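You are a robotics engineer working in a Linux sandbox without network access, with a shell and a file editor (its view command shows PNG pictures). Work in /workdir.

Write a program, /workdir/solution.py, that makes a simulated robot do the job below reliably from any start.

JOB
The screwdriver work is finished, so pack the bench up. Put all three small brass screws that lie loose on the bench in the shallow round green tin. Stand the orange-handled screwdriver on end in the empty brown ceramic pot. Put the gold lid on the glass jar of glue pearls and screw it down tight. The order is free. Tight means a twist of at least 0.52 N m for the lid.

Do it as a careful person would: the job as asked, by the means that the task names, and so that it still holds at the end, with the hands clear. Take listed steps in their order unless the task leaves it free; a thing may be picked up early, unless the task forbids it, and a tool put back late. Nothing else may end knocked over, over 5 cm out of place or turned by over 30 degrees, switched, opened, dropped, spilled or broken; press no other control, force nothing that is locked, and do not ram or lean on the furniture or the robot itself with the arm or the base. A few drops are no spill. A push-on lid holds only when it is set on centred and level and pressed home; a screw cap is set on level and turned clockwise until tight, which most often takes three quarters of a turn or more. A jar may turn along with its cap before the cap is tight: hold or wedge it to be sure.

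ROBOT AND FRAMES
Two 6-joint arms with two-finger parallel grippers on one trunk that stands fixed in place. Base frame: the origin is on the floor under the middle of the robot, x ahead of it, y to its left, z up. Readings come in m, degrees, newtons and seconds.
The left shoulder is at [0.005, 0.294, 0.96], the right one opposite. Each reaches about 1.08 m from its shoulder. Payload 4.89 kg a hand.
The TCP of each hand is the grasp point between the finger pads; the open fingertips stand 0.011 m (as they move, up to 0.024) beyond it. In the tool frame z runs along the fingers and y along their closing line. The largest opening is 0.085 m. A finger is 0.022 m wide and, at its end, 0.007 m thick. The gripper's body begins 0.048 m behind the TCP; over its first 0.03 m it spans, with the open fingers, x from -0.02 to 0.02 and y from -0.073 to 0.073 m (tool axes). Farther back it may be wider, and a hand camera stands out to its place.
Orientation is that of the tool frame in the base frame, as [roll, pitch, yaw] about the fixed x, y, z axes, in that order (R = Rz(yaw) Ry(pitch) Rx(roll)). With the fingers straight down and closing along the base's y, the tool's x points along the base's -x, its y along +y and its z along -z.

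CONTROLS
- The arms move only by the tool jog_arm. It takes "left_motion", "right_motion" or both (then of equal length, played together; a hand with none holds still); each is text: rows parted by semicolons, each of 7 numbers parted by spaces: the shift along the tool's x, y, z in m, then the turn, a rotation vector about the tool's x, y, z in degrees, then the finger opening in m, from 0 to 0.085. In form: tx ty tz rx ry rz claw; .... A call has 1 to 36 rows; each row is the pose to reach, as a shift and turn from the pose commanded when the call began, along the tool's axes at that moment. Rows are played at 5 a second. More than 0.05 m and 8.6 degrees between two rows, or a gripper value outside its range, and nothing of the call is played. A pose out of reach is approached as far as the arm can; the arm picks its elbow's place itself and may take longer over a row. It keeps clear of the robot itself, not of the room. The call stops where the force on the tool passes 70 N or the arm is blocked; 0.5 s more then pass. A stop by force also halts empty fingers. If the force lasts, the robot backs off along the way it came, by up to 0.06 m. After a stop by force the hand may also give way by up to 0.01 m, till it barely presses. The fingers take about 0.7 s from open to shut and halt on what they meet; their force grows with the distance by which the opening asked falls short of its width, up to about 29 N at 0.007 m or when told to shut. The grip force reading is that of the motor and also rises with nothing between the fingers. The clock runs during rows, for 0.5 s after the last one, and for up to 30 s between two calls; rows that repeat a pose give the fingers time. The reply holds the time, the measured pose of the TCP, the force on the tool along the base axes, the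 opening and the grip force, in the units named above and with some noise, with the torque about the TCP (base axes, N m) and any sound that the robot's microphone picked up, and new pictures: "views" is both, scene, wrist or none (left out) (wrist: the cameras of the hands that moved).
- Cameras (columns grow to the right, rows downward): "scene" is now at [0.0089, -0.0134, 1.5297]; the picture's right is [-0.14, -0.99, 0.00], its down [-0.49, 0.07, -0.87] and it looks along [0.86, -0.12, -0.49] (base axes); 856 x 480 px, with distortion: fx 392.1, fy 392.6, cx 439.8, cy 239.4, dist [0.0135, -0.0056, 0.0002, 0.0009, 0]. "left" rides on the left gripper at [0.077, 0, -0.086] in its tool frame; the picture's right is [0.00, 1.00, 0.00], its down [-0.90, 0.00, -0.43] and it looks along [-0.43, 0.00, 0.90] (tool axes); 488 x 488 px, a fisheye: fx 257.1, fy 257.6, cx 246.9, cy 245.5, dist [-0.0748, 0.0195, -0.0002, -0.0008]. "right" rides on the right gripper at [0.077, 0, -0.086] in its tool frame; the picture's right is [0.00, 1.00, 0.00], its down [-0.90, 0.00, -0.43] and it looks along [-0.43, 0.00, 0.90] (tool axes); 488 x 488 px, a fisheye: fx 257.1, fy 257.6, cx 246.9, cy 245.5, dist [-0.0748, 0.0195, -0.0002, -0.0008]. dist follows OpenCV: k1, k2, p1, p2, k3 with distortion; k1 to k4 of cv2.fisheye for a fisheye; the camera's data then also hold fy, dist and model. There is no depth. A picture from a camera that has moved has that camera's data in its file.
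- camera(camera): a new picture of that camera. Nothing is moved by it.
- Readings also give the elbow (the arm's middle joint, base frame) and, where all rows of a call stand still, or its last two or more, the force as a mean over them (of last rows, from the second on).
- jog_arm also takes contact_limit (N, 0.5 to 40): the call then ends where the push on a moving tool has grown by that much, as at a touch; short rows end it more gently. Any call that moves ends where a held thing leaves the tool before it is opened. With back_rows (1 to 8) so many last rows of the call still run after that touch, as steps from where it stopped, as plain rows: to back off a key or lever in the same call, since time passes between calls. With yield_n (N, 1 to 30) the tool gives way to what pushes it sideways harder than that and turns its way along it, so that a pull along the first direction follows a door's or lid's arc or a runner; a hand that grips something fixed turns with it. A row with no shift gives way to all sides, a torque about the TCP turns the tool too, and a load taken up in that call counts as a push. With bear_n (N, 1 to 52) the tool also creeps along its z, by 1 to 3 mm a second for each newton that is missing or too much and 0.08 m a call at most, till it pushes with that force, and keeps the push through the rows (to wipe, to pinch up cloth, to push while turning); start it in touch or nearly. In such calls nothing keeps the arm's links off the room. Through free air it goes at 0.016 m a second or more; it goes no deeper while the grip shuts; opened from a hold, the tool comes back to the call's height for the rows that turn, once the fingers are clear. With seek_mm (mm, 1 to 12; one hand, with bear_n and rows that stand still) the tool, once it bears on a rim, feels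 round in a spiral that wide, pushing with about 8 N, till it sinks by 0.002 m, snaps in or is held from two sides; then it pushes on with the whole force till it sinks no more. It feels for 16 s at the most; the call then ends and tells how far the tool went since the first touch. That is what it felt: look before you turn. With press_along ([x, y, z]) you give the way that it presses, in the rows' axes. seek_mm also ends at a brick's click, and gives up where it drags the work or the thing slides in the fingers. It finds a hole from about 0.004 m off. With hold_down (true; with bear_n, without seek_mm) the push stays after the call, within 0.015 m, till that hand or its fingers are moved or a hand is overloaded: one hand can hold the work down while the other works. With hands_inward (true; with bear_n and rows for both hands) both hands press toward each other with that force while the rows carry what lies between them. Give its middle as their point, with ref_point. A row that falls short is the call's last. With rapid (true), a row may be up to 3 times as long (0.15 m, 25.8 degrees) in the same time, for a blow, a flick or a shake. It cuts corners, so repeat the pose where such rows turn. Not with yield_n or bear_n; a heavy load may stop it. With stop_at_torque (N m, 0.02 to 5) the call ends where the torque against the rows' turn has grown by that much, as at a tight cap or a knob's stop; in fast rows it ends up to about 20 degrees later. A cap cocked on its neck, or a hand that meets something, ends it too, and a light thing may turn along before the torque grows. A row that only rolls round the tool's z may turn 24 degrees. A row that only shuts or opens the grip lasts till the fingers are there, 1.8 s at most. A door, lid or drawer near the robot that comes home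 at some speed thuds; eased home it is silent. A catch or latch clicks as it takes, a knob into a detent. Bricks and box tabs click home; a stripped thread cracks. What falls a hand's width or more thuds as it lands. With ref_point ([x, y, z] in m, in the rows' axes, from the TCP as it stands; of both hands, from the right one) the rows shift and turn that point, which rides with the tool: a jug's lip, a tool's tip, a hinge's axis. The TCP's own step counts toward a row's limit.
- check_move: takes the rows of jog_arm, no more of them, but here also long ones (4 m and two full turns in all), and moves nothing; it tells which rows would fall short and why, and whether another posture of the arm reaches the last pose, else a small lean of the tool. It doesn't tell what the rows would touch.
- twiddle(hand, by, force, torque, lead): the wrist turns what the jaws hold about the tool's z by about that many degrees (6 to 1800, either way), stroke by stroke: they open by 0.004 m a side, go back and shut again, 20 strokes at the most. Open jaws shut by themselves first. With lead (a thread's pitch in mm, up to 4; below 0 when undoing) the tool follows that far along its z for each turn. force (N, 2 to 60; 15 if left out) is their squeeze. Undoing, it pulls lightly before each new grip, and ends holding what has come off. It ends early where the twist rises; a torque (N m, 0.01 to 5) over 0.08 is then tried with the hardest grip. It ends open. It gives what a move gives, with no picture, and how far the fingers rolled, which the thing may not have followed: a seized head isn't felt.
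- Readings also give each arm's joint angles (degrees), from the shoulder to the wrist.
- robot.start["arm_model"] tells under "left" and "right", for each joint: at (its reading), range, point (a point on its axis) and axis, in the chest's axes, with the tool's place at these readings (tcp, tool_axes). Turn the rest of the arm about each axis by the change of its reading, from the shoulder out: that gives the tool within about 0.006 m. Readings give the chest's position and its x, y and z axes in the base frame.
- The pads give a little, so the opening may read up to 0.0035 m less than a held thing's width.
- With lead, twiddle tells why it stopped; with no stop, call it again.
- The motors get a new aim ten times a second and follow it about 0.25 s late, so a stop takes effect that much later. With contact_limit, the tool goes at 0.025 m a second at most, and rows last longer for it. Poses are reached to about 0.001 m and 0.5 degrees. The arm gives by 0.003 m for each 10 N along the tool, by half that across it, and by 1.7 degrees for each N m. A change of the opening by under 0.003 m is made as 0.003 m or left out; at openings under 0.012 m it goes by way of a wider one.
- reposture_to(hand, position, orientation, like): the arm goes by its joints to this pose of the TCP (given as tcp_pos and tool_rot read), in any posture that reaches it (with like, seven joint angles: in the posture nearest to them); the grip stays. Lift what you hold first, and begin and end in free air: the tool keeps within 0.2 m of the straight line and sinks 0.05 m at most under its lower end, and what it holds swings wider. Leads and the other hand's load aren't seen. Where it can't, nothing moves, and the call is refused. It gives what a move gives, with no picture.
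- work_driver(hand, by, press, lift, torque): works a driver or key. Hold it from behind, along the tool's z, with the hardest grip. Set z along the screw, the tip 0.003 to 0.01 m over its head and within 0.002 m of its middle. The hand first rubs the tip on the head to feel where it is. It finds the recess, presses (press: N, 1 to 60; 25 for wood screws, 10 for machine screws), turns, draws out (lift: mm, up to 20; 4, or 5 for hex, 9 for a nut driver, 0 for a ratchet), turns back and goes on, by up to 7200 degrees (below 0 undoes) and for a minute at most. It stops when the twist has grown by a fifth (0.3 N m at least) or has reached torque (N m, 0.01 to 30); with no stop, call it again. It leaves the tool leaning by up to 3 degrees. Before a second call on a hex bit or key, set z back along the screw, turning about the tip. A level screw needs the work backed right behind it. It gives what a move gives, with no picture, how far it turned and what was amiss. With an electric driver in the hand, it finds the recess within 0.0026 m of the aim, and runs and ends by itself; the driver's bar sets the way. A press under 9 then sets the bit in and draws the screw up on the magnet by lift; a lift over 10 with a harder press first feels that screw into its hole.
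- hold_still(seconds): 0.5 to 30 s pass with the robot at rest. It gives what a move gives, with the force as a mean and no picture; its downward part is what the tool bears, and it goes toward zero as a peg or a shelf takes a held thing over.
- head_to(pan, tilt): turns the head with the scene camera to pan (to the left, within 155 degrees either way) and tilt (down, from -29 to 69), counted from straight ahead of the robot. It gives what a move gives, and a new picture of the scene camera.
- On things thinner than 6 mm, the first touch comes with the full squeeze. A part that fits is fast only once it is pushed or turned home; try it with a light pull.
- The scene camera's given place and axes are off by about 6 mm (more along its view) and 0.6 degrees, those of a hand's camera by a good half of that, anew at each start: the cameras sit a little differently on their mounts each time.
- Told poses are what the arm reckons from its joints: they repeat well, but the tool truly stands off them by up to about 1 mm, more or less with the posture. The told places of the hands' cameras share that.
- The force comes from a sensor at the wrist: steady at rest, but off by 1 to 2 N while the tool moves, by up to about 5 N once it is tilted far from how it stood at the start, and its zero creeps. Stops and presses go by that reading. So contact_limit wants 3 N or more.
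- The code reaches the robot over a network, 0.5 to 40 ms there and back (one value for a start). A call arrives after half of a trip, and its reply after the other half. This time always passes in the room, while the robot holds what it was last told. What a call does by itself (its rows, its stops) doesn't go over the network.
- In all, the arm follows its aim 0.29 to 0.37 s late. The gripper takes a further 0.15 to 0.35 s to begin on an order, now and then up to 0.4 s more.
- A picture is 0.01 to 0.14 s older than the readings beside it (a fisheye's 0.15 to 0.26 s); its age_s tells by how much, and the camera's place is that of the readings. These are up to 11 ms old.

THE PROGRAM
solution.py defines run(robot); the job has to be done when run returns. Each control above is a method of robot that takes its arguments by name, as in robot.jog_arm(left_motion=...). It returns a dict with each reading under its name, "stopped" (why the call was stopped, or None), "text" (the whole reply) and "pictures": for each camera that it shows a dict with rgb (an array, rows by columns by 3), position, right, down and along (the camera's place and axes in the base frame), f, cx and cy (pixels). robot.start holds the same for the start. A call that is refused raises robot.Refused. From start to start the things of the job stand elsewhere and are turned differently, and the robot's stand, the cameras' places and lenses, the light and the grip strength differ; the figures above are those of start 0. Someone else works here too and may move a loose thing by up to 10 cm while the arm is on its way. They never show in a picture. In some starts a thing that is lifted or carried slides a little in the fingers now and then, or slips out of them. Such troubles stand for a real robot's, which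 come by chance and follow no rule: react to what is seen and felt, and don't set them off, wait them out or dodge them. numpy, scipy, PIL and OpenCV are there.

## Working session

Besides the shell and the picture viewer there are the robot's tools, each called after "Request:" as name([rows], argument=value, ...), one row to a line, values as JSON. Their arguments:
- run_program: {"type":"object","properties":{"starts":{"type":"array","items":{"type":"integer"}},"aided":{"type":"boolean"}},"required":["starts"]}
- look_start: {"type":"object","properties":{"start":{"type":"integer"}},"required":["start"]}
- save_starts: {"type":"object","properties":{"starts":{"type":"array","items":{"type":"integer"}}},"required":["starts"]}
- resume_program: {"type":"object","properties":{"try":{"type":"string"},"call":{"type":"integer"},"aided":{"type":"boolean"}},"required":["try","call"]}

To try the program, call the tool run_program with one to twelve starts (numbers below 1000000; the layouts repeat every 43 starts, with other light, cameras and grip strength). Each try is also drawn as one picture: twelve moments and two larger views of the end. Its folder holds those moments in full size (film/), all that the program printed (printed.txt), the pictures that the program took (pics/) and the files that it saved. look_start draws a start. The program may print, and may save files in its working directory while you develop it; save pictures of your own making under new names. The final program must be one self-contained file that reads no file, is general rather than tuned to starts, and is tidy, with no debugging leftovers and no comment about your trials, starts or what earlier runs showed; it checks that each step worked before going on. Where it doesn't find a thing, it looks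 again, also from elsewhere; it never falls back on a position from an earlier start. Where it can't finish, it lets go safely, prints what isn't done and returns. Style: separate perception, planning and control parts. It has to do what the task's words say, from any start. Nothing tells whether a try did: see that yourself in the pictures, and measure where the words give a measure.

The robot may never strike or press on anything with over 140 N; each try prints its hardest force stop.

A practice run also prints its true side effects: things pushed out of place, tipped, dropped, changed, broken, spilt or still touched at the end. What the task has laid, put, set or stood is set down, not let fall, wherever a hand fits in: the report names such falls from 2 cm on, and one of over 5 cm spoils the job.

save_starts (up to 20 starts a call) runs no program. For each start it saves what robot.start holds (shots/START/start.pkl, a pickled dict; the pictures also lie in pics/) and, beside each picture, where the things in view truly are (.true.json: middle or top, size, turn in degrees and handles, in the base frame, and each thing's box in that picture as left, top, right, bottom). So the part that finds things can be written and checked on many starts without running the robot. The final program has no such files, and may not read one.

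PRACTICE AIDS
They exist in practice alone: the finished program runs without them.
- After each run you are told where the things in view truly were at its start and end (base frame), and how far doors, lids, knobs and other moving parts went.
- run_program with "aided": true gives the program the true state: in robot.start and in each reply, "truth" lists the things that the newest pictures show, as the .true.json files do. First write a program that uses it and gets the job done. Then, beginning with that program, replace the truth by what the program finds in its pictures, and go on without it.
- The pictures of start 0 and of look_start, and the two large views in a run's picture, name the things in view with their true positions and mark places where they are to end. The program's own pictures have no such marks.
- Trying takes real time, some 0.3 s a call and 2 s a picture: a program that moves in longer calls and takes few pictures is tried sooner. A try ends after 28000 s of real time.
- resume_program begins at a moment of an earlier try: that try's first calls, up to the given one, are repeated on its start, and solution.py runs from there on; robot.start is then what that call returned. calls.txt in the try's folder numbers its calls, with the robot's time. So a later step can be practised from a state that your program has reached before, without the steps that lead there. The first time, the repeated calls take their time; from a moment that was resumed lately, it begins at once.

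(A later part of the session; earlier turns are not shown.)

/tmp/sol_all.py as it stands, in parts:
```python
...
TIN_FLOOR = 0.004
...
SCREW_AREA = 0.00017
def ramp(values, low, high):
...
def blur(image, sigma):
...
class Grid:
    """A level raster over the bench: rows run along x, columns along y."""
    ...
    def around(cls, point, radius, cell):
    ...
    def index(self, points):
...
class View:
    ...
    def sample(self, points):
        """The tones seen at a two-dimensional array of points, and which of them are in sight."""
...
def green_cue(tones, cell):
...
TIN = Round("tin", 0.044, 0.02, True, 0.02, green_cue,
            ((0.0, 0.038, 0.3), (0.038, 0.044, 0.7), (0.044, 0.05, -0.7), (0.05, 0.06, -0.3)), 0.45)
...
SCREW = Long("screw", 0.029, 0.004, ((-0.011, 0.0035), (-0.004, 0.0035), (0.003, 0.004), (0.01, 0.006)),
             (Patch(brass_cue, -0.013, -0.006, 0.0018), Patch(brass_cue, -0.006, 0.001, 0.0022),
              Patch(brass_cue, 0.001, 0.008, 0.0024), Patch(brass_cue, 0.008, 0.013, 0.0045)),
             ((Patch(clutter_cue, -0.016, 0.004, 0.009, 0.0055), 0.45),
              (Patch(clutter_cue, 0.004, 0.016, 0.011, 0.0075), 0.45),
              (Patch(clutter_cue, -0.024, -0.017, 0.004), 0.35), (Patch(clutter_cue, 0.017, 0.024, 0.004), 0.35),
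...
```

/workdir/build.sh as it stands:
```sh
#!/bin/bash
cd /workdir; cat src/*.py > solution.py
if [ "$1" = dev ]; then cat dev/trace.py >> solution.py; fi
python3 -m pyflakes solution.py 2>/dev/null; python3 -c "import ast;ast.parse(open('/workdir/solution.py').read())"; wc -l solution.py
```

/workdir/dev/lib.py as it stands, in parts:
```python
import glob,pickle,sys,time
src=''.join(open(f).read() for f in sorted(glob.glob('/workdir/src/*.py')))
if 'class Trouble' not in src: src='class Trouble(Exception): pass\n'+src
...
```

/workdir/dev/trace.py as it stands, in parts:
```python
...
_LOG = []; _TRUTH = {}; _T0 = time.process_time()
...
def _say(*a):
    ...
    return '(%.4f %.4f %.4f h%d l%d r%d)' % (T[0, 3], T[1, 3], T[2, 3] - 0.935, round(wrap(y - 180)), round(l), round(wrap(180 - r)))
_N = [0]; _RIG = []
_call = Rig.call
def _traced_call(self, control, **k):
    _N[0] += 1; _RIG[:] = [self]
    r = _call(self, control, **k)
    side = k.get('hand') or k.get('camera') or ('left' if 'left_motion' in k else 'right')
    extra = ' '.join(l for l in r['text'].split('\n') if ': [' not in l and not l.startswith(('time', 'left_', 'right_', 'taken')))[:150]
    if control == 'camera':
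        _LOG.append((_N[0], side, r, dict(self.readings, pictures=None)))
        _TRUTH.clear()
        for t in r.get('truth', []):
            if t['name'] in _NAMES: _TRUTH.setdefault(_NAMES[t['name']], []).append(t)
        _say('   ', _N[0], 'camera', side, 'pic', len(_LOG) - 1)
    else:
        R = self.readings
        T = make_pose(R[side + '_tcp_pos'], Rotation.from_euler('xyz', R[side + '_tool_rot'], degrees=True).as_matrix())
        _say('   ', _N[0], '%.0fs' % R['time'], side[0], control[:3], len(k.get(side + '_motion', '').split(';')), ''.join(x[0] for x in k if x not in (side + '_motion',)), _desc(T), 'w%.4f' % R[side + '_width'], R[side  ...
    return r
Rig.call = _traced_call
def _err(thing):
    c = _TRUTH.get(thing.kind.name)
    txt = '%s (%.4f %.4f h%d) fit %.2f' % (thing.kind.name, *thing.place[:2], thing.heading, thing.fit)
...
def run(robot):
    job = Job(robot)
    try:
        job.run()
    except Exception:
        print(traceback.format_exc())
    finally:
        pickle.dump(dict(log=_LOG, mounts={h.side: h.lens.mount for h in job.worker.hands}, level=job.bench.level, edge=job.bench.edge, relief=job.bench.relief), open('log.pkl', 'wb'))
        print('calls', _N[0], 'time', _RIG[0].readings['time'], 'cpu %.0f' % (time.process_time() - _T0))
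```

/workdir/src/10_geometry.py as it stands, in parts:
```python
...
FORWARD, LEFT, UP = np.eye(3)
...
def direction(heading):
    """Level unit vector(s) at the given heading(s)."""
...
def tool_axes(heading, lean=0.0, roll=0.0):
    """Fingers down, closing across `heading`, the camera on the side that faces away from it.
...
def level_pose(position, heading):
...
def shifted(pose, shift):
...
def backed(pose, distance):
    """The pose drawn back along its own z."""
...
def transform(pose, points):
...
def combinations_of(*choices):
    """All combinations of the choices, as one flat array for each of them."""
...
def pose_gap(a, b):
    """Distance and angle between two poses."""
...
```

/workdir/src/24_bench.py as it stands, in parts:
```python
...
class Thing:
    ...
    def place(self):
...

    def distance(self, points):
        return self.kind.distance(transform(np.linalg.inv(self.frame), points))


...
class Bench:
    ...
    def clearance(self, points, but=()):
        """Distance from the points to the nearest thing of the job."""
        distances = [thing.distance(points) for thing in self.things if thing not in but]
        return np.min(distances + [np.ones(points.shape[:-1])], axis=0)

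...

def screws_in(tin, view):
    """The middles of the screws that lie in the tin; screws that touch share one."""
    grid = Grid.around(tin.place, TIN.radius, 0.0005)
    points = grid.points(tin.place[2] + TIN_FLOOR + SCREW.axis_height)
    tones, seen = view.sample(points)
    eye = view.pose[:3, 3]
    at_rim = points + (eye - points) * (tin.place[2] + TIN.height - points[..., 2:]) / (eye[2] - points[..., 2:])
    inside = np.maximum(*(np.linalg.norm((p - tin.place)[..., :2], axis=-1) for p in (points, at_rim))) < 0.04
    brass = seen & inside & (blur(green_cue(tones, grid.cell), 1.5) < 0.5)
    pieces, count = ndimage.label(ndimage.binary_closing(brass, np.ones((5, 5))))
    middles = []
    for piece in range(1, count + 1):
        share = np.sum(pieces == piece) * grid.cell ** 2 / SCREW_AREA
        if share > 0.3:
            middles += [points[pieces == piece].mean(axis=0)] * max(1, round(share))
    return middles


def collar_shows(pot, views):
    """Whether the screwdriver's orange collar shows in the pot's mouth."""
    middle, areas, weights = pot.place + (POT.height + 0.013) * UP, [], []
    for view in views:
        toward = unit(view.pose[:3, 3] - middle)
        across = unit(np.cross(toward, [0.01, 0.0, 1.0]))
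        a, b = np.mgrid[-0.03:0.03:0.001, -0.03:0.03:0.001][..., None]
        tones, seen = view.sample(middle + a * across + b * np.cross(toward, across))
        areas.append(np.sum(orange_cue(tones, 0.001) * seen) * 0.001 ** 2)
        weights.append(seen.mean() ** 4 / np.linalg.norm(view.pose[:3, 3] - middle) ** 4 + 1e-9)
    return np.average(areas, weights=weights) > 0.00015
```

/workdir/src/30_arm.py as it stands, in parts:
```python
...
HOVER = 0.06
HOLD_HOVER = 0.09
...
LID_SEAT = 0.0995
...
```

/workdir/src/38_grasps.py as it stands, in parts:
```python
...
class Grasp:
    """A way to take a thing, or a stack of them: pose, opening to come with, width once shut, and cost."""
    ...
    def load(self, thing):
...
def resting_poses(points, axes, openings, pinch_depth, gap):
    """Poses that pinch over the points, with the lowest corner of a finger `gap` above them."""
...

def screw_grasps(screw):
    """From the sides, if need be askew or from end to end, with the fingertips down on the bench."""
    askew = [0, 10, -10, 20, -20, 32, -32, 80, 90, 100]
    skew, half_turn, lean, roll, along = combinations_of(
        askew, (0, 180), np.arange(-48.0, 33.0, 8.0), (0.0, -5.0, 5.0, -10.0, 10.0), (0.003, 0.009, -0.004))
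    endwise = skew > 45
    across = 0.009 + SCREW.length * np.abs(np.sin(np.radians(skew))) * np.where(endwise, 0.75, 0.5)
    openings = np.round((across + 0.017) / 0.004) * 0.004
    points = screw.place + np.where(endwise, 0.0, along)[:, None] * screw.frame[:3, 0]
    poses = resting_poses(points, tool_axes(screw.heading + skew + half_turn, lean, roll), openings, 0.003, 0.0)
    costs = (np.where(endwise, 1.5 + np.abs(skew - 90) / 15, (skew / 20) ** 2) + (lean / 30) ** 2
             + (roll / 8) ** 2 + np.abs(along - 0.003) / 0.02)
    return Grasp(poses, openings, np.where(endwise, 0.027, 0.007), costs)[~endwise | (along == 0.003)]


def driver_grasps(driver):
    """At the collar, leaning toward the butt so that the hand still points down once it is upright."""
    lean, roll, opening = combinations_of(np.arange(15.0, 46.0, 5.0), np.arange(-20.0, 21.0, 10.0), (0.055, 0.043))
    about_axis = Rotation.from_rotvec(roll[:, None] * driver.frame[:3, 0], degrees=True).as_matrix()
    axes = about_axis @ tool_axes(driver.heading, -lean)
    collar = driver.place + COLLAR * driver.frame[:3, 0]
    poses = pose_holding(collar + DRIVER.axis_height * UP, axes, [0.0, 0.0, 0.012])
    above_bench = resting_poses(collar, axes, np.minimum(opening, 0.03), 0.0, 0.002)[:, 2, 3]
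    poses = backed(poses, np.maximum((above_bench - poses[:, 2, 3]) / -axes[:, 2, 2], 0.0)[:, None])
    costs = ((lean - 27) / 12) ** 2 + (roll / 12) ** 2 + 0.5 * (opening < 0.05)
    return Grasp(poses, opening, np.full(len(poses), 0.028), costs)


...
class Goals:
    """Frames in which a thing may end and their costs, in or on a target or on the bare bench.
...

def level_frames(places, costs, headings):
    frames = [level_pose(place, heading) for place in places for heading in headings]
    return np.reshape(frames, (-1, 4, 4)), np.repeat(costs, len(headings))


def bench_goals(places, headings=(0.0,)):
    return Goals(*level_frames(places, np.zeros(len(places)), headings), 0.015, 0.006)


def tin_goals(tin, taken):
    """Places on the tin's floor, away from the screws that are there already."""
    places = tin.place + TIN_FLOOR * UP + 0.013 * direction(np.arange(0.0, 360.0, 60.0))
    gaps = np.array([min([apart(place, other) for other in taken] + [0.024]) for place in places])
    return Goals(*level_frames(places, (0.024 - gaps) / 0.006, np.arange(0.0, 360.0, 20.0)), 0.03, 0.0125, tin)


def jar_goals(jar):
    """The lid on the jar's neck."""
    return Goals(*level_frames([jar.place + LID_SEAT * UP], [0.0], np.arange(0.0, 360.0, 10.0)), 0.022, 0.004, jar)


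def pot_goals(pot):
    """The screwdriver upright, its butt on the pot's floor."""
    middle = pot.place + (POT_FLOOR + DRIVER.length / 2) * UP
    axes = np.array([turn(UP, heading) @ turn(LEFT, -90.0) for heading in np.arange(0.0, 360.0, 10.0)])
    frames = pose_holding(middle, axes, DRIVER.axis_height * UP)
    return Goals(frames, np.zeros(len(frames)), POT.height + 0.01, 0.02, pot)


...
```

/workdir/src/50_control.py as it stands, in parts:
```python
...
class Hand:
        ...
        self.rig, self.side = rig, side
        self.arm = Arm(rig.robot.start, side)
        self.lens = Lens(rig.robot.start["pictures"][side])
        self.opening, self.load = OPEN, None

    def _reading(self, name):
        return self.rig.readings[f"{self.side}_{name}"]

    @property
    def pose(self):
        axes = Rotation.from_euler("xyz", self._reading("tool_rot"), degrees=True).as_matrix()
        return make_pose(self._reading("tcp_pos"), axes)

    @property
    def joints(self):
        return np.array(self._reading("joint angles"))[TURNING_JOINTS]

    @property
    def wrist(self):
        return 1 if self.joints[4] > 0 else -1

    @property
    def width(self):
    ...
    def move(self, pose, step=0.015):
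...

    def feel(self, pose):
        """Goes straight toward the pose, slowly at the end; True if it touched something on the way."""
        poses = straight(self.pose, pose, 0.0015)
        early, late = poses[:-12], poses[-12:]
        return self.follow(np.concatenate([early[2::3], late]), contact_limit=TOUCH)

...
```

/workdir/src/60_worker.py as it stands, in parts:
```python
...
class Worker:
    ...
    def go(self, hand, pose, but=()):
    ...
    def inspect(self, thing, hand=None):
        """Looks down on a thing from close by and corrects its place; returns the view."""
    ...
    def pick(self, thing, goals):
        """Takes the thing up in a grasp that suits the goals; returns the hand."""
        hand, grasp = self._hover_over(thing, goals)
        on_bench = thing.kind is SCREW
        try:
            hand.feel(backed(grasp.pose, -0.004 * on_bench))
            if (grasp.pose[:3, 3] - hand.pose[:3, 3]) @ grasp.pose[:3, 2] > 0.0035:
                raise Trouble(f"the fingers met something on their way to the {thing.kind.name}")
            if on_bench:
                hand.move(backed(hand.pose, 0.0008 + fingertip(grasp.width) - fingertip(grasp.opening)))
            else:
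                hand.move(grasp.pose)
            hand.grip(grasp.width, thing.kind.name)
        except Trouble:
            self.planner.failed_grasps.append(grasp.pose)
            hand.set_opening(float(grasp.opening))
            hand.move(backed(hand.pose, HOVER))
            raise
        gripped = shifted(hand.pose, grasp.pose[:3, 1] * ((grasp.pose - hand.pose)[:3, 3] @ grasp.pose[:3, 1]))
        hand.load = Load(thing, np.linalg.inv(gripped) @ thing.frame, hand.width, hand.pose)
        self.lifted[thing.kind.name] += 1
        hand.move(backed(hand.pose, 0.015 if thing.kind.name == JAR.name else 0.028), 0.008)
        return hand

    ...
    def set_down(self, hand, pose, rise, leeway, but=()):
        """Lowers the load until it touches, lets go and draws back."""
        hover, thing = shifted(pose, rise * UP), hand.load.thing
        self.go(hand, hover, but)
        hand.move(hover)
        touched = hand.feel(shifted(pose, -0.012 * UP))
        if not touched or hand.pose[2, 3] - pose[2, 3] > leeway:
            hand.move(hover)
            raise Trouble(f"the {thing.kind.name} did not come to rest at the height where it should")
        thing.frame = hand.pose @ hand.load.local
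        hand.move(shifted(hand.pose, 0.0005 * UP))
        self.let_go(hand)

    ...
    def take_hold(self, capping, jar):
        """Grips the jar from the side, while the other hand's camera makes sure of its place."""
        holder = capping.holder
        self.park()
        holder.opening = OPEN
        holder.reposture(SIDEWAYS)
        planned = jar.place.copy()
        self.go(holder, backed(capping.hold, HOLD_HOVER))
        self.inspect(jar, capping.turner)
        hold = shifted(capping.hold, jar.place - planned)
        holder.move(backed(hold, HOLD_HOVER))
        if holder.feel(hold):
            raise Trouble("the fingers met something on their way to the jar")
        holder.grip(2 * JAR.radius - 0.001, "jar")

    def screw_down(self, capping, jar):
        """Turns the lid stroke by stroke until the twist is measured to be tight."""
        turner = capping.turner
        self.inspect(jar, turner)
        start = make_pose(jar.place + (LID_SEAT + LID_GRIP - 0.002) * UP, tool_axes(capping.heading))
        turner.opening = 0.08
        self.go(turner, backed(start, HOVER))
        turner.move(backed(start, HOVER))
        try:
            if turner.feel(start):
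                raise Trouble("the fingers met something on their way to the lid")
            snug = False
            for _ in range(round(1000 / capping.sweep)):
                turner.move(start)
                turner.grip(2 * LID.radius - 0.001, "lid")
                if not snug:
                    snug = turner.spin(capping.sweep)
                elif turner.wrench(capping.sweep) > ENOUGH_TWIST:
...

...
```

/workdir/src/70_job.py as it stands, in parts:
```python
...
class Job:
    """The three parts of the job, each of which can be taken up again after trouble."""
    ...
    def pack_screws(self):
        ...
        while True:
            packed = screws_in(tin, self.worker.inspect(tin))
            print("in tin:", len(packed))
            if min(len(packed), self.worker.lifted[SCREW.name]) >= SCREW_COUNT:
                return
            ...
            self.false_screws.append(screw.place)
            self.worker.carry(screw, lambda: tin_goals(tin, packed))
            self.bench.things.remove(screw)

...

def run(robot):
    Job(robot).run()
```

View /workdir/dev/v.png

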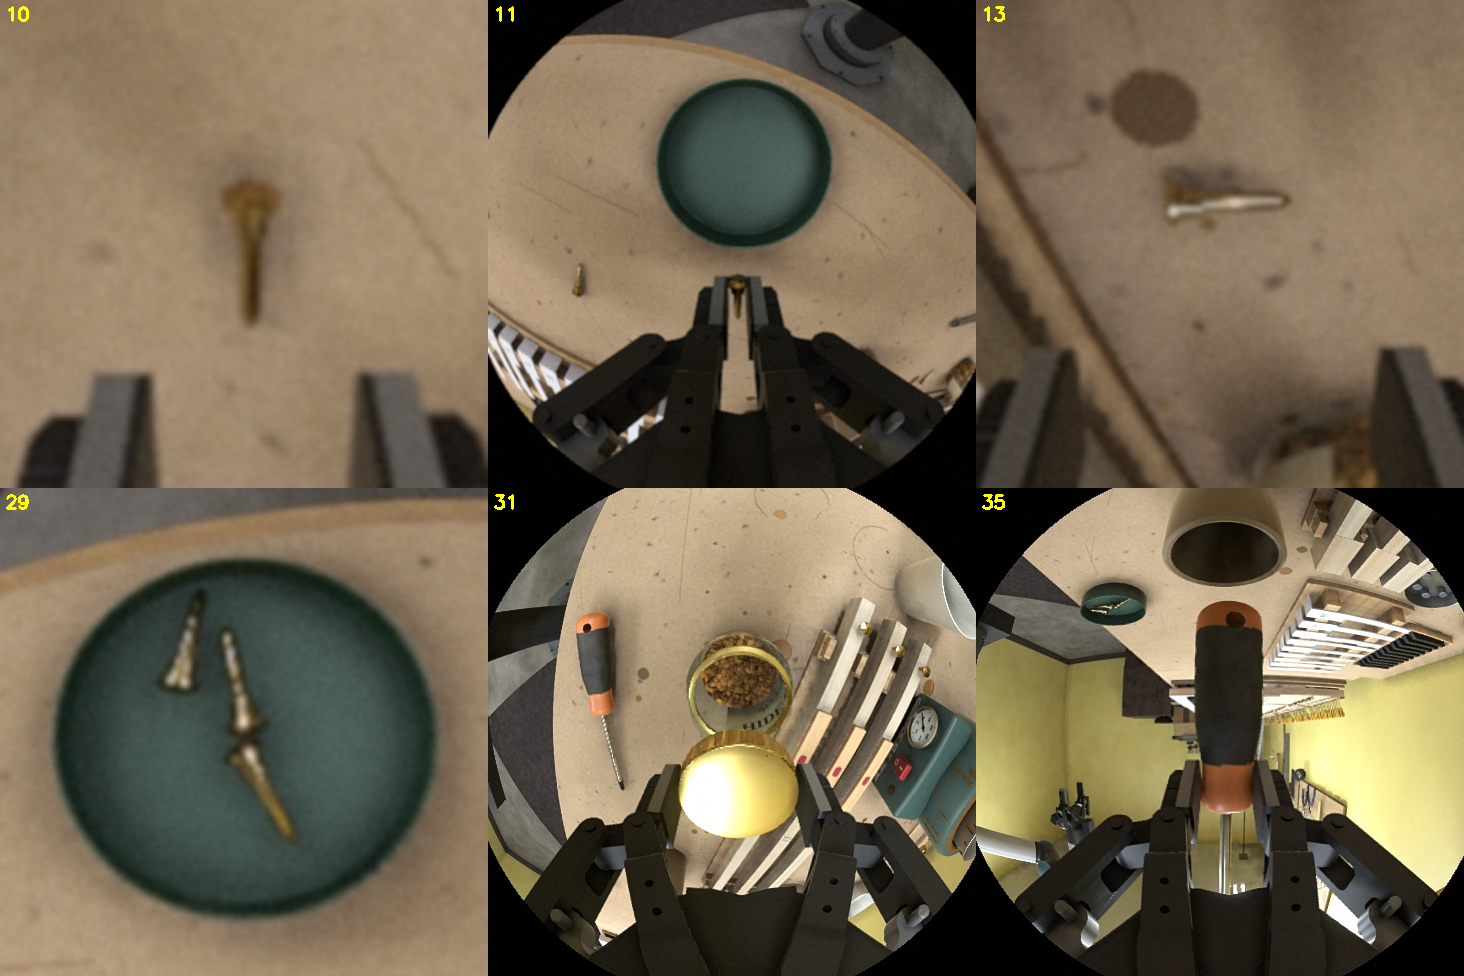

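```bash
cd /workdir && python3 - <<'E'
def sub(p,a,b,n=1):
    p='/workdir/src/'+p; s=open(p).read(); assert s.count(a)>=1,(p,a); open(p,'w').write(s.replace(a,b))
s=open('src/38_grasps.py').read()
a=s.index('def screw_grasps'); b=s.index('def driver_grasps')
s=s[:a]+'''def screw_grasps(screw):
    """From the sides, if need be askew, with the fingertips down on the bench."""
    skew, half_turn, lean, roll, along = combinations_of(
        (0, 10, -10, 20, -20, 32, -32), (0, 180), np.arange(-48.0, 33.0, 8.0), (0.0, -5.0, 5.0, -10.0, 10.0),
        (0.004, 0.009, -0.004))
    openings = np.round((0.027 + SCREW.length / 2 * np.abs(np.sin(np.radians(skew)))) / 0.004) * 0.004
    points = screw.place + along[:, None] * screw.frame[:3, 0]
    poses = resting_poses(points, tool_axes(screw.heading + skew + half_turn, lean, roll), openings, 0.003, 0.0)
    costs = (skew / 20) ** 2 + (lean / 30) ** 2 + (roll / 8) ** 2 + np.abs(along - 0.004) / 0.02
    return Grasp(poses, openings, np.full(len(poses), 0.008), costs)


'''+s[b:]
a=s.index('def level_frames'); b=s.index('def pot_goals')
s=s[:a]+'''def bench_goals(places, headings=(0.0,)):
    frames = np.array([level_pose(place, heading) for place in places for heading in headings])
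    return Goals(frames, np.zeros(len(frames)), 0.015, 0.006)


def tin_goals(tin, taken):
    """Places on the tin's floor, along a radius, where the fingers keep off the points that are taken."""
    bearing, half_turn, offset = combinations_of(np.arange(0.0, 360.0, 20.0), (0, 180), (0.015, 0.004))
    places = tin.place + TIN_FLOOR * UP + offset[:, None] * direction(bearing)
    frames = np.array([level_pose(place, heading) for place, heading in zip(places, bearing + half_turn)])
    local = transform(np.linalg.inv(frames), taken)
    gaps = np.max(np.abs(local[..., :2]) - (0.015, 0.024), axis=-1).min(axis=-1, initial=1.0)
    return Goals(frames, 2.0 * ramp(-gaps, -0.004, 0.008) + 0.5 * (offset < 0.01), 0.03, 0.0125, tin)


def jar_goals(jar):
    """The lid on the jar's neck."""
    frames = np.array([level_pose(jar.place + LID_SEAT * UP, heading) for heading in np.arange(0.0, 360.0, 10.0)])
    return Goals(frames, np.zeros(len(frames)), 0.022, 0.004, jar)


'''+s[b:]
open('src/38_grasps.py','w').write(s)

s=open('src/24_bench.py').read()
a=s.index('def screws_in'); b=s.index('def collar_shows')
s=s[:a]+'''def screws_in(tin, view):
    """How many screws lie in the tin, and points that cover them."""
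    grid = Grid.around(tin.place, TIN.radius, 0.0005)
    points = grid.points(tin.place[2] + TIN_FLOOR + SCREW.axis_height)
    tones, seen = view.sample(points)
    eye = view.pose[:3, 3]
    at_rim = points + (eye - points) * (tin.place[2] + TIN.height - points[..., 2:]) / (eye[2] - points[..., 2:])
    inside = np.maximum(*(np.linalg.norm((p - tin.place)[..., :2], axis=-1) for p in (points, at_rim))) < 0.04
    brass = seen & inside & (blur(green_cue(tones, grid.cell), 1.5) < 0.5)
    pieces, _ = ndimage.label(ndimage.binary_closing(brass, np.ones((5, 5))))
    shares = np.bincount(pieces.ravel()) * grid.cell ** 2 / SCREW_AREA
    shares[0] = 0.0
    return sum(max(1, round(share)) for share in shares if share > 0.3), points[shares[pieces] > 0.3][::5]


'''+s[b:]
open('src/24_bench.py','w').write(s)
sub('24_bench.py','''        distances = [thing.distance(points) for thing in self.things if thing not in but]
''','''        distances = [thing.distance(points) for thing in self.things if thing not in but and not thing.doubtful]
''')
sub('24_bench.py','''    def distance(self, points):
        return self.kind.distance(transform''','''    @property
    def doubtful(self):
        """Stains and glints can pass for a screw with a poor fit."""
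        return self.kind is SCREW and self.fit < 0.45

    def distance(self, points):
        return self.kind.distance(transform''')
sub('50_control.py','''    def feel(self, pose):''','''    def settle(self, pose):
        """Takes out what a long move has left over."""
        for _ in range(2):
            length, angle = pose_gap(self.pose, pose)
            if length > 0.0012 or angle > 0.8:
                self.move(pose)

    def feel(self, pose):''')
sub('60_worker.py','''            else:
                hand.move(grasp.pose)
''','''            else:
                hand.settle(grasp.pose)
''')
sub('60_worker.py','''        self.go(hand, hover, but)
        hand.move(hover)
''','''        self.go(hand, hover, but)
        hand.settle(hover)
''')
sub('60_worker.py','''        hand.move(shifted(hand.pose, 0.0005 * UP))
''','')
sub('60_worker.py','holder.move(backed(hold, HOLD_HOVER))\n        if','holder.settle(backed(hold, HOLD_HOVER))\n        if')
sub('60_worker.py','turner.move(backed(start, HOVER))\n        try','turner.settle(backed(start, HOVER))\n        try')
sub('60_worker.py','                turner.move(start)\n','                turner.settle(start)\n')
sub('70_job.py','''            packed = screws_in(tin, self.worker.inspect(tin))
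            print("in tin:", len(packed))
            if min(len(packed), ''','''            count, taken = screws_in(tin, self.worker.inspect(tin))
            if min(count, ''')
sub('70_job.py','tin_goals(tin, packed)','tin_goals(tin, taken)')
s=open('dev/trace.py').read()
s=s.replace('''        _say('   ', _N[0], 'camera', side, 'pic', len(_LOG) - 1)
''','''        _say('   ', _N[0], 'camera', side, 'pic', len(_LOG) - 1)
        for h in _JOB[0].worker.hands:
            if h.load and h.side == side:
                _LOG[-1][3]['load'] = (h.load.thing.kind.name, h.load.local)
                F = h.pose @ h.load.local; k_ = h.load.thing.kind
                mid = transform(F, [[0, 0, k_.axis_height if isinstance(k_, Long) else k_.height / 2]])[0]
                for t in sorted(_TRUTH.get(k_.name, []), key=lambda t: np.linalg.norm(t['centre'] - mid))[:1]:
                    _say('  LOAD', k_.name, 'pic', len(_LOG) - 1, 'true-expected in tool mm', (h.pose[:3, :3].T @ (t['centre'] - mid) * 1e3).round(), 'tilt', t['tilt'])
''').replace('_N = [0];','_N = [0]; _JOB = [];').replace('    job = Job(robot)\n','    job = Job(robot); _JOB.append(job)\n')
s=s.replace('def run(robot):','''_screws_in = screws_in
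def screws_in(tin, view):
    r = _screws_in(tin, view); _say('  TIN count', r[0], 'area %.0f' % (len(r[1]) * 5 * 0.25), 'pic', len(_LOG) - 1); return r
def run(robot):''')
open('dev/trace.py','w').write(s)
E
cat > dev/brief.py <<'E'
import sys,glob,re
for d in sorted(glob.glob(f'/workdir/runs/{sys.argv[1]}*'),key=lambda d:int(d.split('start')[-1])):
    print('==',d.split('/')[-1]); last=''; out=[]; pic=''; call=''
    for l in open(d+'/trace.txt'):
        l=l.rstrip()
        m=re.match(r'    (\d+) ',l)
        if m: call=m.group(1)
        if 'camera' in l: pic=l.split()[-1]
        if l.startswith('!!'):
            msg=l.split(' ',2)[2]
            if not last.startswith('!!') : out.append(f'\n  !! call {call} pic {pic}: '+msg[:330]+'\n  ')
        elif l.startswith('  LOAD'):
            v=[abs(float(x)) for x in re.search(r'\[(.*)\]',l).group(1).split()]
            if max(v)>(6 if 'driver' in l else 2.5) or ('driver' not in l and 'screw' not in l and int(l.split()[-1])>1): out.append(l.strip().replace('true-expected in tool mm','')+';')
        elif l.startswith('  TIN'): out.append('tin%s/%s;'%(l.split()[2],l.split()[4]))
        elif l.startswith('  ->') and last.startswith('transfer') and 'cost' in l:
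            if float(l.split()[-1])>1.5: out.append('%s %s c%s;'%(last.split()[1][-6:],' '.join(l.split()[5:8]).rstrip(')'),l.split()[-1]))
        elif l.startswith('  ->') and last.startswith('relocate'):
            m=re.search(r'fit ([\d.]+)(?: err \((\S+) (\S+)\))?',l); e=max(abs(float(m.group(2))),abs(float(m.group(3)))) if m.group(2) else 0
            if e>(6 if 'driver' in l else 3) or float(m.group(1))<0.55: out.append('%s p%s fit%s e%d;'%(l.split()[1],pic,m.group(1),e))
        elif l.startswith('  ->') and re.fullmatch(r'  -> [\d.]+',l): out.append('twist %.2f;'%float(l.split()[-1]))
        elif l.startswith('pick jar'): out.append('move jar;')
        last=l
    print('  '+' '.join(out))
E
./build.sh dev
```

```text
1760 solution.py
```

Request:
run_program(starts=[0,2,3,4,5,12], aided=true)

```text
start 0: the program ran to its end; ended at 769 s after 249 calls; force stops 0; side effects: none; picture: runs/015_start0/film.png
truly, at the start (base frame, m): spare capstan middle [0.835, -0.237, 0.94], turned 62.0 degrees; green tin middle [0.701, -0.42, 0.945], turned 171.0 degrees; spare capstan middle [0.661, -0.144, 0.94], turned 124.0 degrees; spare capstan middle [0.71, 0.0, 0.94], turned 156.0 degrees; cross screwdriver middle [0.612, 0.047, 0.95], turned -102.0 degrees; brush jar middle [0.76, 0.089, 0.977], turned 14.0 degrees; jar of glue pearls middle [0.784, 0.188, 0.989], turned -172.0 degrees; green tape strip middle [0.628, -0.897, 0.99], turned -90.0 degrees
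truly, at the end (base frame, m): spare capstan middle [0.715, -0.418, 0.942], turned 16.0 degrees; green tin middle [0.701, -0.42, 0.945], turned 171.0 degrees; spare capstan middle [0.705, -0.437, 0.944], turned 106.0 degrees; spare capstan middle [0.691, -0.409, 0.943], turned 101.0 degrees; cross screwdriver middle [0.774, 0.092, 1.041], turned 11.0 degrees; brush jar middle [0.76, 0.089, 0.977], turned 14.0 degrees; jar of glue pearls middle [0.785, 0.188, 0.989], turned -175.0 degrees; green tape strip middle [0.628, -0.897, 0.99], turned -90.0 degrees
truly, parts that move: glue pot switch turns from -14 (shut) to 14 (open) degrees: -14 at the start, -14 to -14 on the way, -14 at the end; kitchen scale tare button slides from 0 (shut) to 2 (open) mm: -0 at the start, -0 to -0 on the way, -0 at the end; jacket thermometer needle turns from 0 (shut) to 270 (open) degrees: 0 at the start, 0 to 0 on the way, 0 at the end
Trouble: the screw does not show where it was expected.
Trouble: the fingers shut to 0.0000 m, which is not the screw.
Trouble: the lid did not come to rest at the height where it should.
calls 249 time 769.2 cpu 153

start 2: the program ran to its end; ended at 560 s after 189 calls; force stops 0; side effects: none; picture: runs/015_start2/film.png
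truly, at the start (base frame, m): green tin middle [0.736, -0.439, 0.945], turned -71.0 degrees; cross screwdriver middle [0.747, -0.019, 0.95], turned 121.0 degrees; brush jar middle [0.858, -0.238, 0.977], turned 92.0 degrees; jar of glue pearls middle [0.86, 0.1, 0.989], turned -90.0 degrees
truly, at the end (base frame, m): spare capstan middle [0.744, -0.454, 0.944], turned 120.0 degrees; green tin middle [0.736, -0.439, 0.945], turned -71.0 degrees; spare capstan middle [0.726, -0.421, 0.944], turned -70.0 degrees; spare capstan middle [0.722, -0.449, 0.942], turned 53.0 degrees; cross screwdriver middle [0.871, -0.244, 1.041], turned -28.0 degrees; brush jar middle [0.858, -0.238, 0.977], turned 93.0 degrees; jar of glue pearls middle [0.858, 0.101, 0.989], turned -94.0 degrees
truly, parts that move: glue pot switch turns from -14 (shut) to 14 (open) degrees: -14 at the start, -14 to -14 on the way, -14 at the end; jacket thermometer needle turns from 0 (shut) to 270 (open) degrees: 0 at the start, 0 to 0 on the way, 0 at the end; kitchen scale tare button slides from 0 (shut) to 2 (open) mm: -0 at the start, -0 to -0 on the way, -0 at the end
Trouble: the screw slipped out of the fingers.
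calls 189 time 560.3 cpu 88

start 3: the program ran to its end; ended at 1115 s after 357 calls; force stops 0; side effects: none; picture: runs/015_start3/film.png
truly, at the start (base frame, m): green tin middle [0.888, -0.298, 0.945], turned 132.0 degrees; cross screwdriver middle [0.734, 0.18, 0.95], turned -101.0 degrees; brush jar middle [0.869, 0.008, 0.977], turned 108.0 degrees; jar of glue pearls middle [0.923, 0.308, 0.989], turned -163.0 degrees
truly, at the end (base frame, m): green tin middle [0.888, -0.298, 0.945], turned 132.0 degrees; cross screwdriver middle [0.865, 0.015, 1.04], turned 114.0 degrees; brush jar middle [0.869, 0.008, 0.977], turned 108.0 degrees; jar of glue pearls middle [0.808, 0.15, 0.989], turned -163.0 degrees
truly, parts that move: glue pot switch turns from -14 (shut) to 14 (open) degrees: -14 at the start, -14 to -14 on the way, -14 at the end; kitchen scale tare button slides from 0 (shut) to 2 (open) mm: -0 at the start, -0 to -0 on the way, -0 at the end; jacket thermometer needle turns from 0 (shut) to 270 (open) degrees: 0 at the start, 0 to 0 on the way, 0 at the end; white piano key one turns from 0 (shut) to 2 (open) degrees: -0 at the start, -0 to -0 on the way, -0 at the end
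Trouble: the lid did not come to rest at the height where it should.
Trouble: the lid did not come to rest at the height where it should.
Trouble: the lid did not come to rest at the height where it should.
Trouble: the lid did not come to rest at the height where it should.
Trouble: the lid did not come to rest at the height where it should.
Trouble: the lid did not come to rest at the height where it should.
Trouble: the lid did not come to rest at the height where it should.
Trouble: the lid did not come to rest at the height where it should.
Not done: the lid is not screwed tight on the jar.
calls 357 time 1115.0 cpu 275

start 4: the program ran to its end; ended at 438 s after 158 calls; force stops 0; side effects: none; picture: runs/015_start4/film.png
truly, at the start (base frame, m): green tin middle [0.855, -0.369, 0.945], turned -36.0 degrees; spare capstan middle [0.7, -0.094, 0.94], turned 156.0 degrees; cross screwdriver middle [0.76, 0.01, 0.95], turned -90.0 degrees; brush jar middle [0.857, -0.023, 0.977], turned 156.0 degrees; jar of glue pearls middle [0.838, 0.078, 0.989], turned 5.0 degrees
truly, at the end (base frame, m): green tin middle [0.855, -0.369, 0.945], turned -36.0 degrees; spare capstan middle [0.863, -0.359, 0.944], turned 44.0 degrees; cross screwdriver middle [0.85, -0.025, 1.04], turned 175.0 degrees; brush jar middle [0.857, -0.023, 0.977], turned 156.0 degrees; jar of glue pearls middle [0.837, 0.078, 0.989], turned 4.0 degrees
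truly, parts that move: glue pot switch turns from -14 (shut) to 14 (open) degrees: -14 at the start, -14 to -14 on the way, -14 at the end; jacket thermometer needle turns from 0 (shut) to 270 (open) degrees: 0 at the start, 0 to 0 on the way, 0 at the end; kitchen scale tare button slides from 0 (shut) to 2 (open) mm: -0 at the start, -0 to -0 on the way, -0 at the end
calls 158 time 438.5 cpu 61

start 5: the program ran to its end; ended at 691 s after 268 calls; force stops 0; side effects: glue jar is still touched; picture: runs/015_start5/film.png
truly, at the start (base frame, m): spare capstan middle [0.66, -0.267, 0.94], turned 178.0 degrees; green tin middle [0.771, -0.483, 0.945], turned 100.0 degrees; cross screwdriver middle [0.674, 0.063, 0.95], turned 68.0 degrees; brush jar middle [0.825, -0.094, 0.977], turned 23.0 degrees; jar of glue pearls middle [0.802, 0.029, 0.989], turned 53.0 degrees
truly, at the end (base frame, m): green tin middle [0.771, -0.483, 0.945], turned 100.0 degrees; cross screwdriver middle [0.674, 0.063, 0.95], turned 68.0 degrees; brush jar middle [0.825, -0.094, 0.977], turned 23.0 degrees; jar of glue pearls middle [0.805, 0.024, 0.989], turned 46.0 degrees; loose bare key middle [0.905, -0.023, 0.973], turned -90.0 degrees; loose bare key middle [0.938, -0.023, 0.973], turned -90.0 degrees; key cradle middle [0.938, -0.035, 0.951], turned -90.0 degrees; loose bare key middle [0.971, -0.023, 0.973], turned -90.0 degrees; lid middle [0.77, 0.2, 0.942], turned -90.0 degrees; glue pot switch middle [1.014, 0.083, 0.982], turned to -14.0 degrees (shut -14.0, open 14.0); jacket thermometer needle middle [1.013, 0.13, 0.983], turned to 0.0 degrees (shut 0.0, open 270.0); mixing cup middle [0.97, 0.26, 0.978], turned -90.0 degrees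; electric glue pot middle [1.107, 0.1, 0.997], turned -90.0 degrees; glue pot liner middle [1.125, 0.1, 1.056], turned -90.0 degrees; tin of key leads middle [1.05, -0.245, 0.945], turned -90.0 degrees; pencil middle [1.125, -0.16, 0.939], turned -82.0 degrees
truly, parts that move: glue pot switch turns from -14 (shut) to 14 (open) degrees: -14 at the start, -14 to -14 on the way, -14 at the end; kitchen scale tare button slides from 0 (shut) to 2 (open) mm: -0 at the start, -0 to -0 on the way, -0 at the end; white piano key one turns from 0 (shut) to 2 (open) degrees: -0 at the start, -0 to -0 on the way, -0 at the end; jacket thermometer needle turns from 0 (shut) to 270 (open) degrees: 0 at the start, 0 to 0 on the way, 0 at the end
Trouble: the fingers shut to 0.0000 m, which is not the screw.
Trouble: the screw does not show where it was expected.
Trouble: the fingers shut to 0.0000 m, which is not the screw.
Trouble: no hand can take the screw where it belongs.
Trouble: the left arm was stopped: stopped in row 5 (left hand): the held thing left the tool; the commanded pose is now the measured one.
Trouble: the jar did not come to rest at the height where it should.
Trouble: the jar did not come to rest at the height where it should.
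Trouble: the jar did not come to rest at the height where it should.
Trouble: the jar did not come to rest at the height where it should.
Trouble: the jar did not come to rest at the height where it should.
Trouble: the jar did not come to rest at the height where it should.
Trouble: the jar did not come to rest at the height where it should.
Trouble: the jar did not come to rest at the height where it should.
Trouble: the jar did not come to rest at the height where it should.
Trouble: the jar did not come to rest at the height where it should.
Trouble: the jar did not come to rest at the height where it should.
Trouble: the jar did not come to rest at the height where it should.
Trouble: the jar did not come to rest at the height where it should.
Trouble: the jar did not come to rest at the height where it should.
Trouble: the jar did not come to rest at the height where it should.
Trouble: the jar did not come to rest at the height where it should.
Trouble: the jar did not come to rest at the height where it should.
Trouble: the jar did not come to rest at the height where it should.
Trouble: the jar did not come to rest at the height where it should.
Traceback (most recent call last):
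  File "solution.py", line 1755, in run
    job.run()
    ~~~~~~~^^
  File "solution.py", line 1678, in run
    self.worker.recover()
    ~~~~~~~~~~~~~~~~~~~^^
  File "solution.py", line 1736, in g
    r = f(*a, **k)
  File "solution.py", line 1574, in recover
    self.set_down(hand, hand.load.taken_at, 0.02, 0.02)
    ~~~~~~~~~~~~~^^^^^^^^^^^^^^^^^^^^^^^^^^^^^^^^^^^^^^
  File "solution.py", line 1736, in g
    r = f(*a, **k)
  File "solution.py", line 1497, in set_down
    raise Trouble(f"the {thing.kind.name} did not come to rest at the height where it should")
<run_path>.Trouble: the jar did not come to rest at the height where it should

calls 268 time 690.6 cpu 166

start 12: the program ran to its end; ended at 552 s after 197 calls; force stops 0; side effects: none; picture: runs/015_start12/film.png
truly, at the start (base frame, m): green tin middle [0.742, -0.395, 0.945], turned -61.0 degrees; cross screwdriver middle [0.608, 0.093, 0.95], turned 78.0 degrees; brush jar middle [0.731, 0.057, 0.977], turned -12.0 degrees; jar of glue pearls middle [0.714, 0.149, 0.989], turned -83.0 degrees
truly, at the end (base frame, m): green tin middle [0.744, -0.394, 0.945], turned -61.0 degrees; cross screwdriver middle [0.743, 0.067, 1.039], turned 45.0 degrees; brush jar middle [0.731, 0.056, 0.977], turned -12.0 degrees; jar of glue pearls middle [0.714, 0.149, 0.989], turned -83.0 degrees; lid middle [0.714, 0.149, 1.039], turned 32.0 degrees; loose bare key middle [0.855, 0.027, 0.973], turned -90.0 degrees; loose bare key middle [0.888, 0.027, 0.973], turned -90.0 degrees; key cradle middle [0.888, 0.015, 0.951], turned -90.0 degrees; loose bare key middle [0.921, 0.027, 0.973], turned -90.0 degrees; glue pot switch middle [0.964, 0.133, 0.982], turned to -14.0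 degrees (shut -14.0, open 14.0); mixing cup middle [0.92, 0.31, 0.978], turned -90.0 degrees; electric glue pot middle [1.057, 0.15, 0.997], turned -90.0 degrees; tin of key leads middle [1.0, -0.195, 0.945], turned -90.0 degrees; key lead middle [1.018, -0.179, 0.944], turned -90.0 degrees; white keytop middle [0.95, -0.3, 0.956], turned -90.0 degrees; glue pot liner middle [1.075, 0.15, 1.056], turned -90.0 degrees
truly, parts that move: glue pot switch turns from -14 (shut) to 14 (open) degrees: -14 at the start, -14 to -14 on the way, -14 at the end; kitchen scale tare button slides from 0 (shut) to 2 (open) mm: -0 at the start, -0 to -0 on the way, -0 at the end; jacket thermometer needle turns from 0 (shut) to 270 (open) degrees: 0 at the start, 0 to 0 on the way, 0 at the end
Trouble: the fingers shut to 0.0000 m, which is not the screw.
Trouble: the left arm fell short by 0.025 m, 0 degrees.
Trouble: the left arm fell short by 0.306 m, 89 degrees.
Trouble: the left arm fell short by 0.306 m, 90 degrees.
Trouble: the left arm fell short by 0.306 m, 90 degrees.
Trouble: the left arm was stopped: stopped in row 1 (left hand): the arm was blocked (arm near the robot's body); the commanded pose is now the measured one.
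Trouble: the left arm fell short by 0.299 m, 89 degrees.
Trouble: the left arm fell short by 0.299 m, 90 degrees.
Trouble: the left arm fell short by 0.298 m, 89 degrees.
Traceback (most recent call last):
  File "solution.py", line 1755, in run
    job.run()
    ~~~~~~~^^
  File "solution.py", line 1679, in run
    self.worker.park()
    ~~~~~~~~~~~~~~~~^^
  File "solution.py", line 1396, in park
    self.go(hand, hand.arm.poses(PARKED if hand.wrist > 0 else SIDEWAYS))
    ~~~~~~~^^^^^^^^^^^^^^^^^^^^^^^^^^^^^^^^^^^^^^^^^^^^^^^^^^^^^^^^^^^^^^
  File "solution.py", line 1391, in go
    hand.follow(self.planner.route(hand, pose, but))
    ~~~~~~~~~~~^^^^^^^^^^^^^^^^^^^^^^^^^^^^^^^^^^^^^
  File "solution.py", line 1318, in follow
    raise Trouble(f"the {self.side} arm fell short by {length:.3f} m, {angle:.0f} degrees")
<run_path>.Trouble: the left arm fell short by 0.669 m, 75 degrees

calls 197 time 551.6 cpu 94
```

```bash
cd /workdir; python3 dev/brief.py 015
```

```text
== 015_start0
  tin0/0; 
  !! call 24 pic 10: the screw does not show where it was expected {'screw': [([0.835, -0.237, 0.94], 0), ([0.712, -0.199, 0.94], 27), ([0.71, 0.0, 0.94], 0)], 'tin': [([0.701, -0.42, 0.945], 0)], 'screwdriver': [([0.612, 0.047, 0.95], 0)], 'pot': [([0.76, 0.089, 0.977], 0)], 'jar': [([0.784, 0.188, 0.989], 0)]}
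   tin0/0; tin1/136; LOAD screw pic 25  [ 3. -1. -1.] tilt 1; tin2/304; screw h49 l-8 r-5 c3.5; screw h49 l-8 r-5 c3.3; 
  !! call 85 pic 27: the fingers shut to 0.0000 m, which is not the screw
   tin2/290; screw h33 l0 r0 c3.0; screw h31 l0 r0 c2.8; LOAD screw pic 39  [-0. -3. -1.] tilt 54; tin3/435; move jar; 
  !! call 145 pic 43: the lid did not come to rest at the height where it should
   LOAD lid pic 54  [ 1.  1. -9.] tilt 1; twist 0.74; move jar;
== 015_start2
  tin0/0; 
  !! call 30 pic 10: the screw slipped out of the fingers
   tin0/0; screw h82 l24 r-5 c1.6; tin1/115; LOAD screw pic 25  [3. 0. 0.] tilt 2; tin2/254; screw h44 l8 r0 c1.9; screw h48 l8 r0 c1.6; LOAD screw pic 28  [ 3. -1.  2.] tilt 122; tin3/434; move jar; twist 0.72; move jar;
== 015_start3
  tin0/0; tin1/125; LOAD screw pic 14  [ 2. -0. -3.] tilt 1; tin2/280; screw h59 l0 r0 c1.6; tin3/446; move jar; jar p19 fit0.73 e4; LOAD lid pic 21  [ 3. -0. -0.] tilt 0; 
  !! call 90 pic 21: the lid did not come to rest at the height where it should
   
  !! call 125 pic 32: the lid did not come to rest at the height where it should
   
  !! call 160 pic 43: the lid did not come to rest at the height where it should
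   
  !! call 196 pic 54: the lid did not come to rest at the height where it should
   driver h-92 l-23 r22 c4.0; driver h-94 l-23 r22 c3.5; 
  !! call 247 pic 68: the lid did not come to rest at the height where it should
   
  !! call 282 pic 79: the lid did not come to rest at the height where it should
   
  !! call 317 pic 90: the lid did not come to rest at the height where it should
   
  !! call 352 pic 101: the lid did not come to rest at the height where it should
  
== 015_start4
  tin0/0; tin1/125; LOAD screw pic 14  [ 3.  1. -2.] tilt 1; tin2/276; screw h129 l-8 r-5 c2.9; screw h133 l-8 r-5 c2.6; LOAD screw pic 17  [ 4.  0. -0.] tilt 7; tin3/460; move jar; twist 0.77; move jar;
== 015_start5
  tin0/0; tin1/126; 
  !! call 46 pic 13: the fingers shut to 0.0000 m, which is not the screw
   tin1/124; LOAD screw pic 25  [3. 2. 0.] tilt 118; tin2/278; screw h-78 l16 r0 c1.8; 
  !! call 86 pic 27: the screw does not show where it was expected {'screw': [([0.755, -0.477, 0.942], 115), ([0.786, -0.488, 0.944], 27)], 'tin': [([0.771, -0.483, 0.945], 0)], 'screwdriver': [([0.674, 0.063, 0.95], 0)], 'pot': [([0.825, -0.094, 0.977], 0)], 'jar': [([0.802, 0.029, 0.989], 0)]}
   tin2/279; screw h84 l8 r-5 c5.5; screw h87 l8 r-5 c5.9; 
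  !! call 117 pic 38: the fingers shut to 0.0000 m, which is not the screw
   tin2/266; 
  !! call 140 pic 48: no hand can take the screw where it belongs
   
  !! call 140 pic 48: no hand can take the screw where it belongs
   move jar; 
  !! call 168 pic 58: the left arm was stopped: stopped in row 5 (left hand): the held thing left the tool; the commanded pose is now the measured one
   
  !! call 173 pic 58: the jar did not come to rest at the height where it should
   
  !! call 178 pic 58: the jar did not come to rest at the height where it should
   
  !! call 183 pic 58: the jar did not come to rest at the height where it should
   
  !! call 188 pic 58: the jar did not come to rest at the height where it should
   
  !! call 193 pic 58: the jar did not come to rest at the height where it should
   
  !! call 198 pic 58: the jar did not come to rest at the height where it should
   
  !! call 203 pic 58: the jar did not come to rest at the height where it should
   
  !! call 208 pic 58: the jar did not come to rest at the height where it should
   
  !! call 213 pic 58: the jar did not come to rest at the height where it should
   
  !! call 218 pic 58: the jar did not come to rest at the height where it should
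   
  !! call 223 pic 58: the jar did not come to rest at the height where it should
   
  !! call 228 pic 58: the jar did not come to rest at the height where it should
   
  !! call 233 pic 58: the jar did not come to rest at the height where it should
   
  !! call 238 pic 58: the jar did not come to rest at the height where it should
   
  !! call 243 pic 58: the jar did not come to rest at the height where it should
   
  !! call 248 pic 58: the jar did not come to rest at the height where it should
   
  !! call 253 pic 58: the jar did not come to rest at the height where it should
   
  !! call 258 pic 58: the jar did not come to rest at the height where it should
   
  !! call 263 pic 58: the jar did not come to rest at the height where it should
   
  !! call 268 pic 58: the jar did not come to rest at the height where it should
  
== 015_start12
  tin0/0; tin1/119; 
  !! call 46 pic 13: the fingers shut to 0.0000 m, which is not the screw
   tin1/116; screw h14 l0 r5 c2.4; screw h9 l0 r5 c1.8; LOAD screw pic 25  [-3.  3. -1.] tilt 24; tin2/256; screw h-75 l-8 r0 c8.0; screw h-79 l-8 r0 c6.7; LOAD screw pic 28  [2. 3. 2.] tilt 157; tin3/409; move jar; twist 0.72; move jar; 
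  !! call 189 pic 37: the left arm fell short by 0.025 m, 0 degrees
   
  !! call 190 pic 37: the left arm fell short by 0.306 m, 89 degrees
   
  !! call 191 pic 37: the left arm fell short by 0.306 m, 90 degrees
   
  !! call 192 pic 37: the left arm fell short by 0.306 m, 90 degrees
   
  !! call 193 pic 37: the left arm was stopped: stopped in row 1 (left hand): the arm was blocked (arm near the robot's body); the commanded pose is now the measured one
   
  !! call 194 pic 37: the left arm fell short by 0.299 m, 89 degrees
   
  !! call 195 pic 37: the left arm fell short by 0.299 m, 90 degrees
   
  !! call 196 pic 37: the left arm fell short by 0.298 m, 89 degrees
  
```

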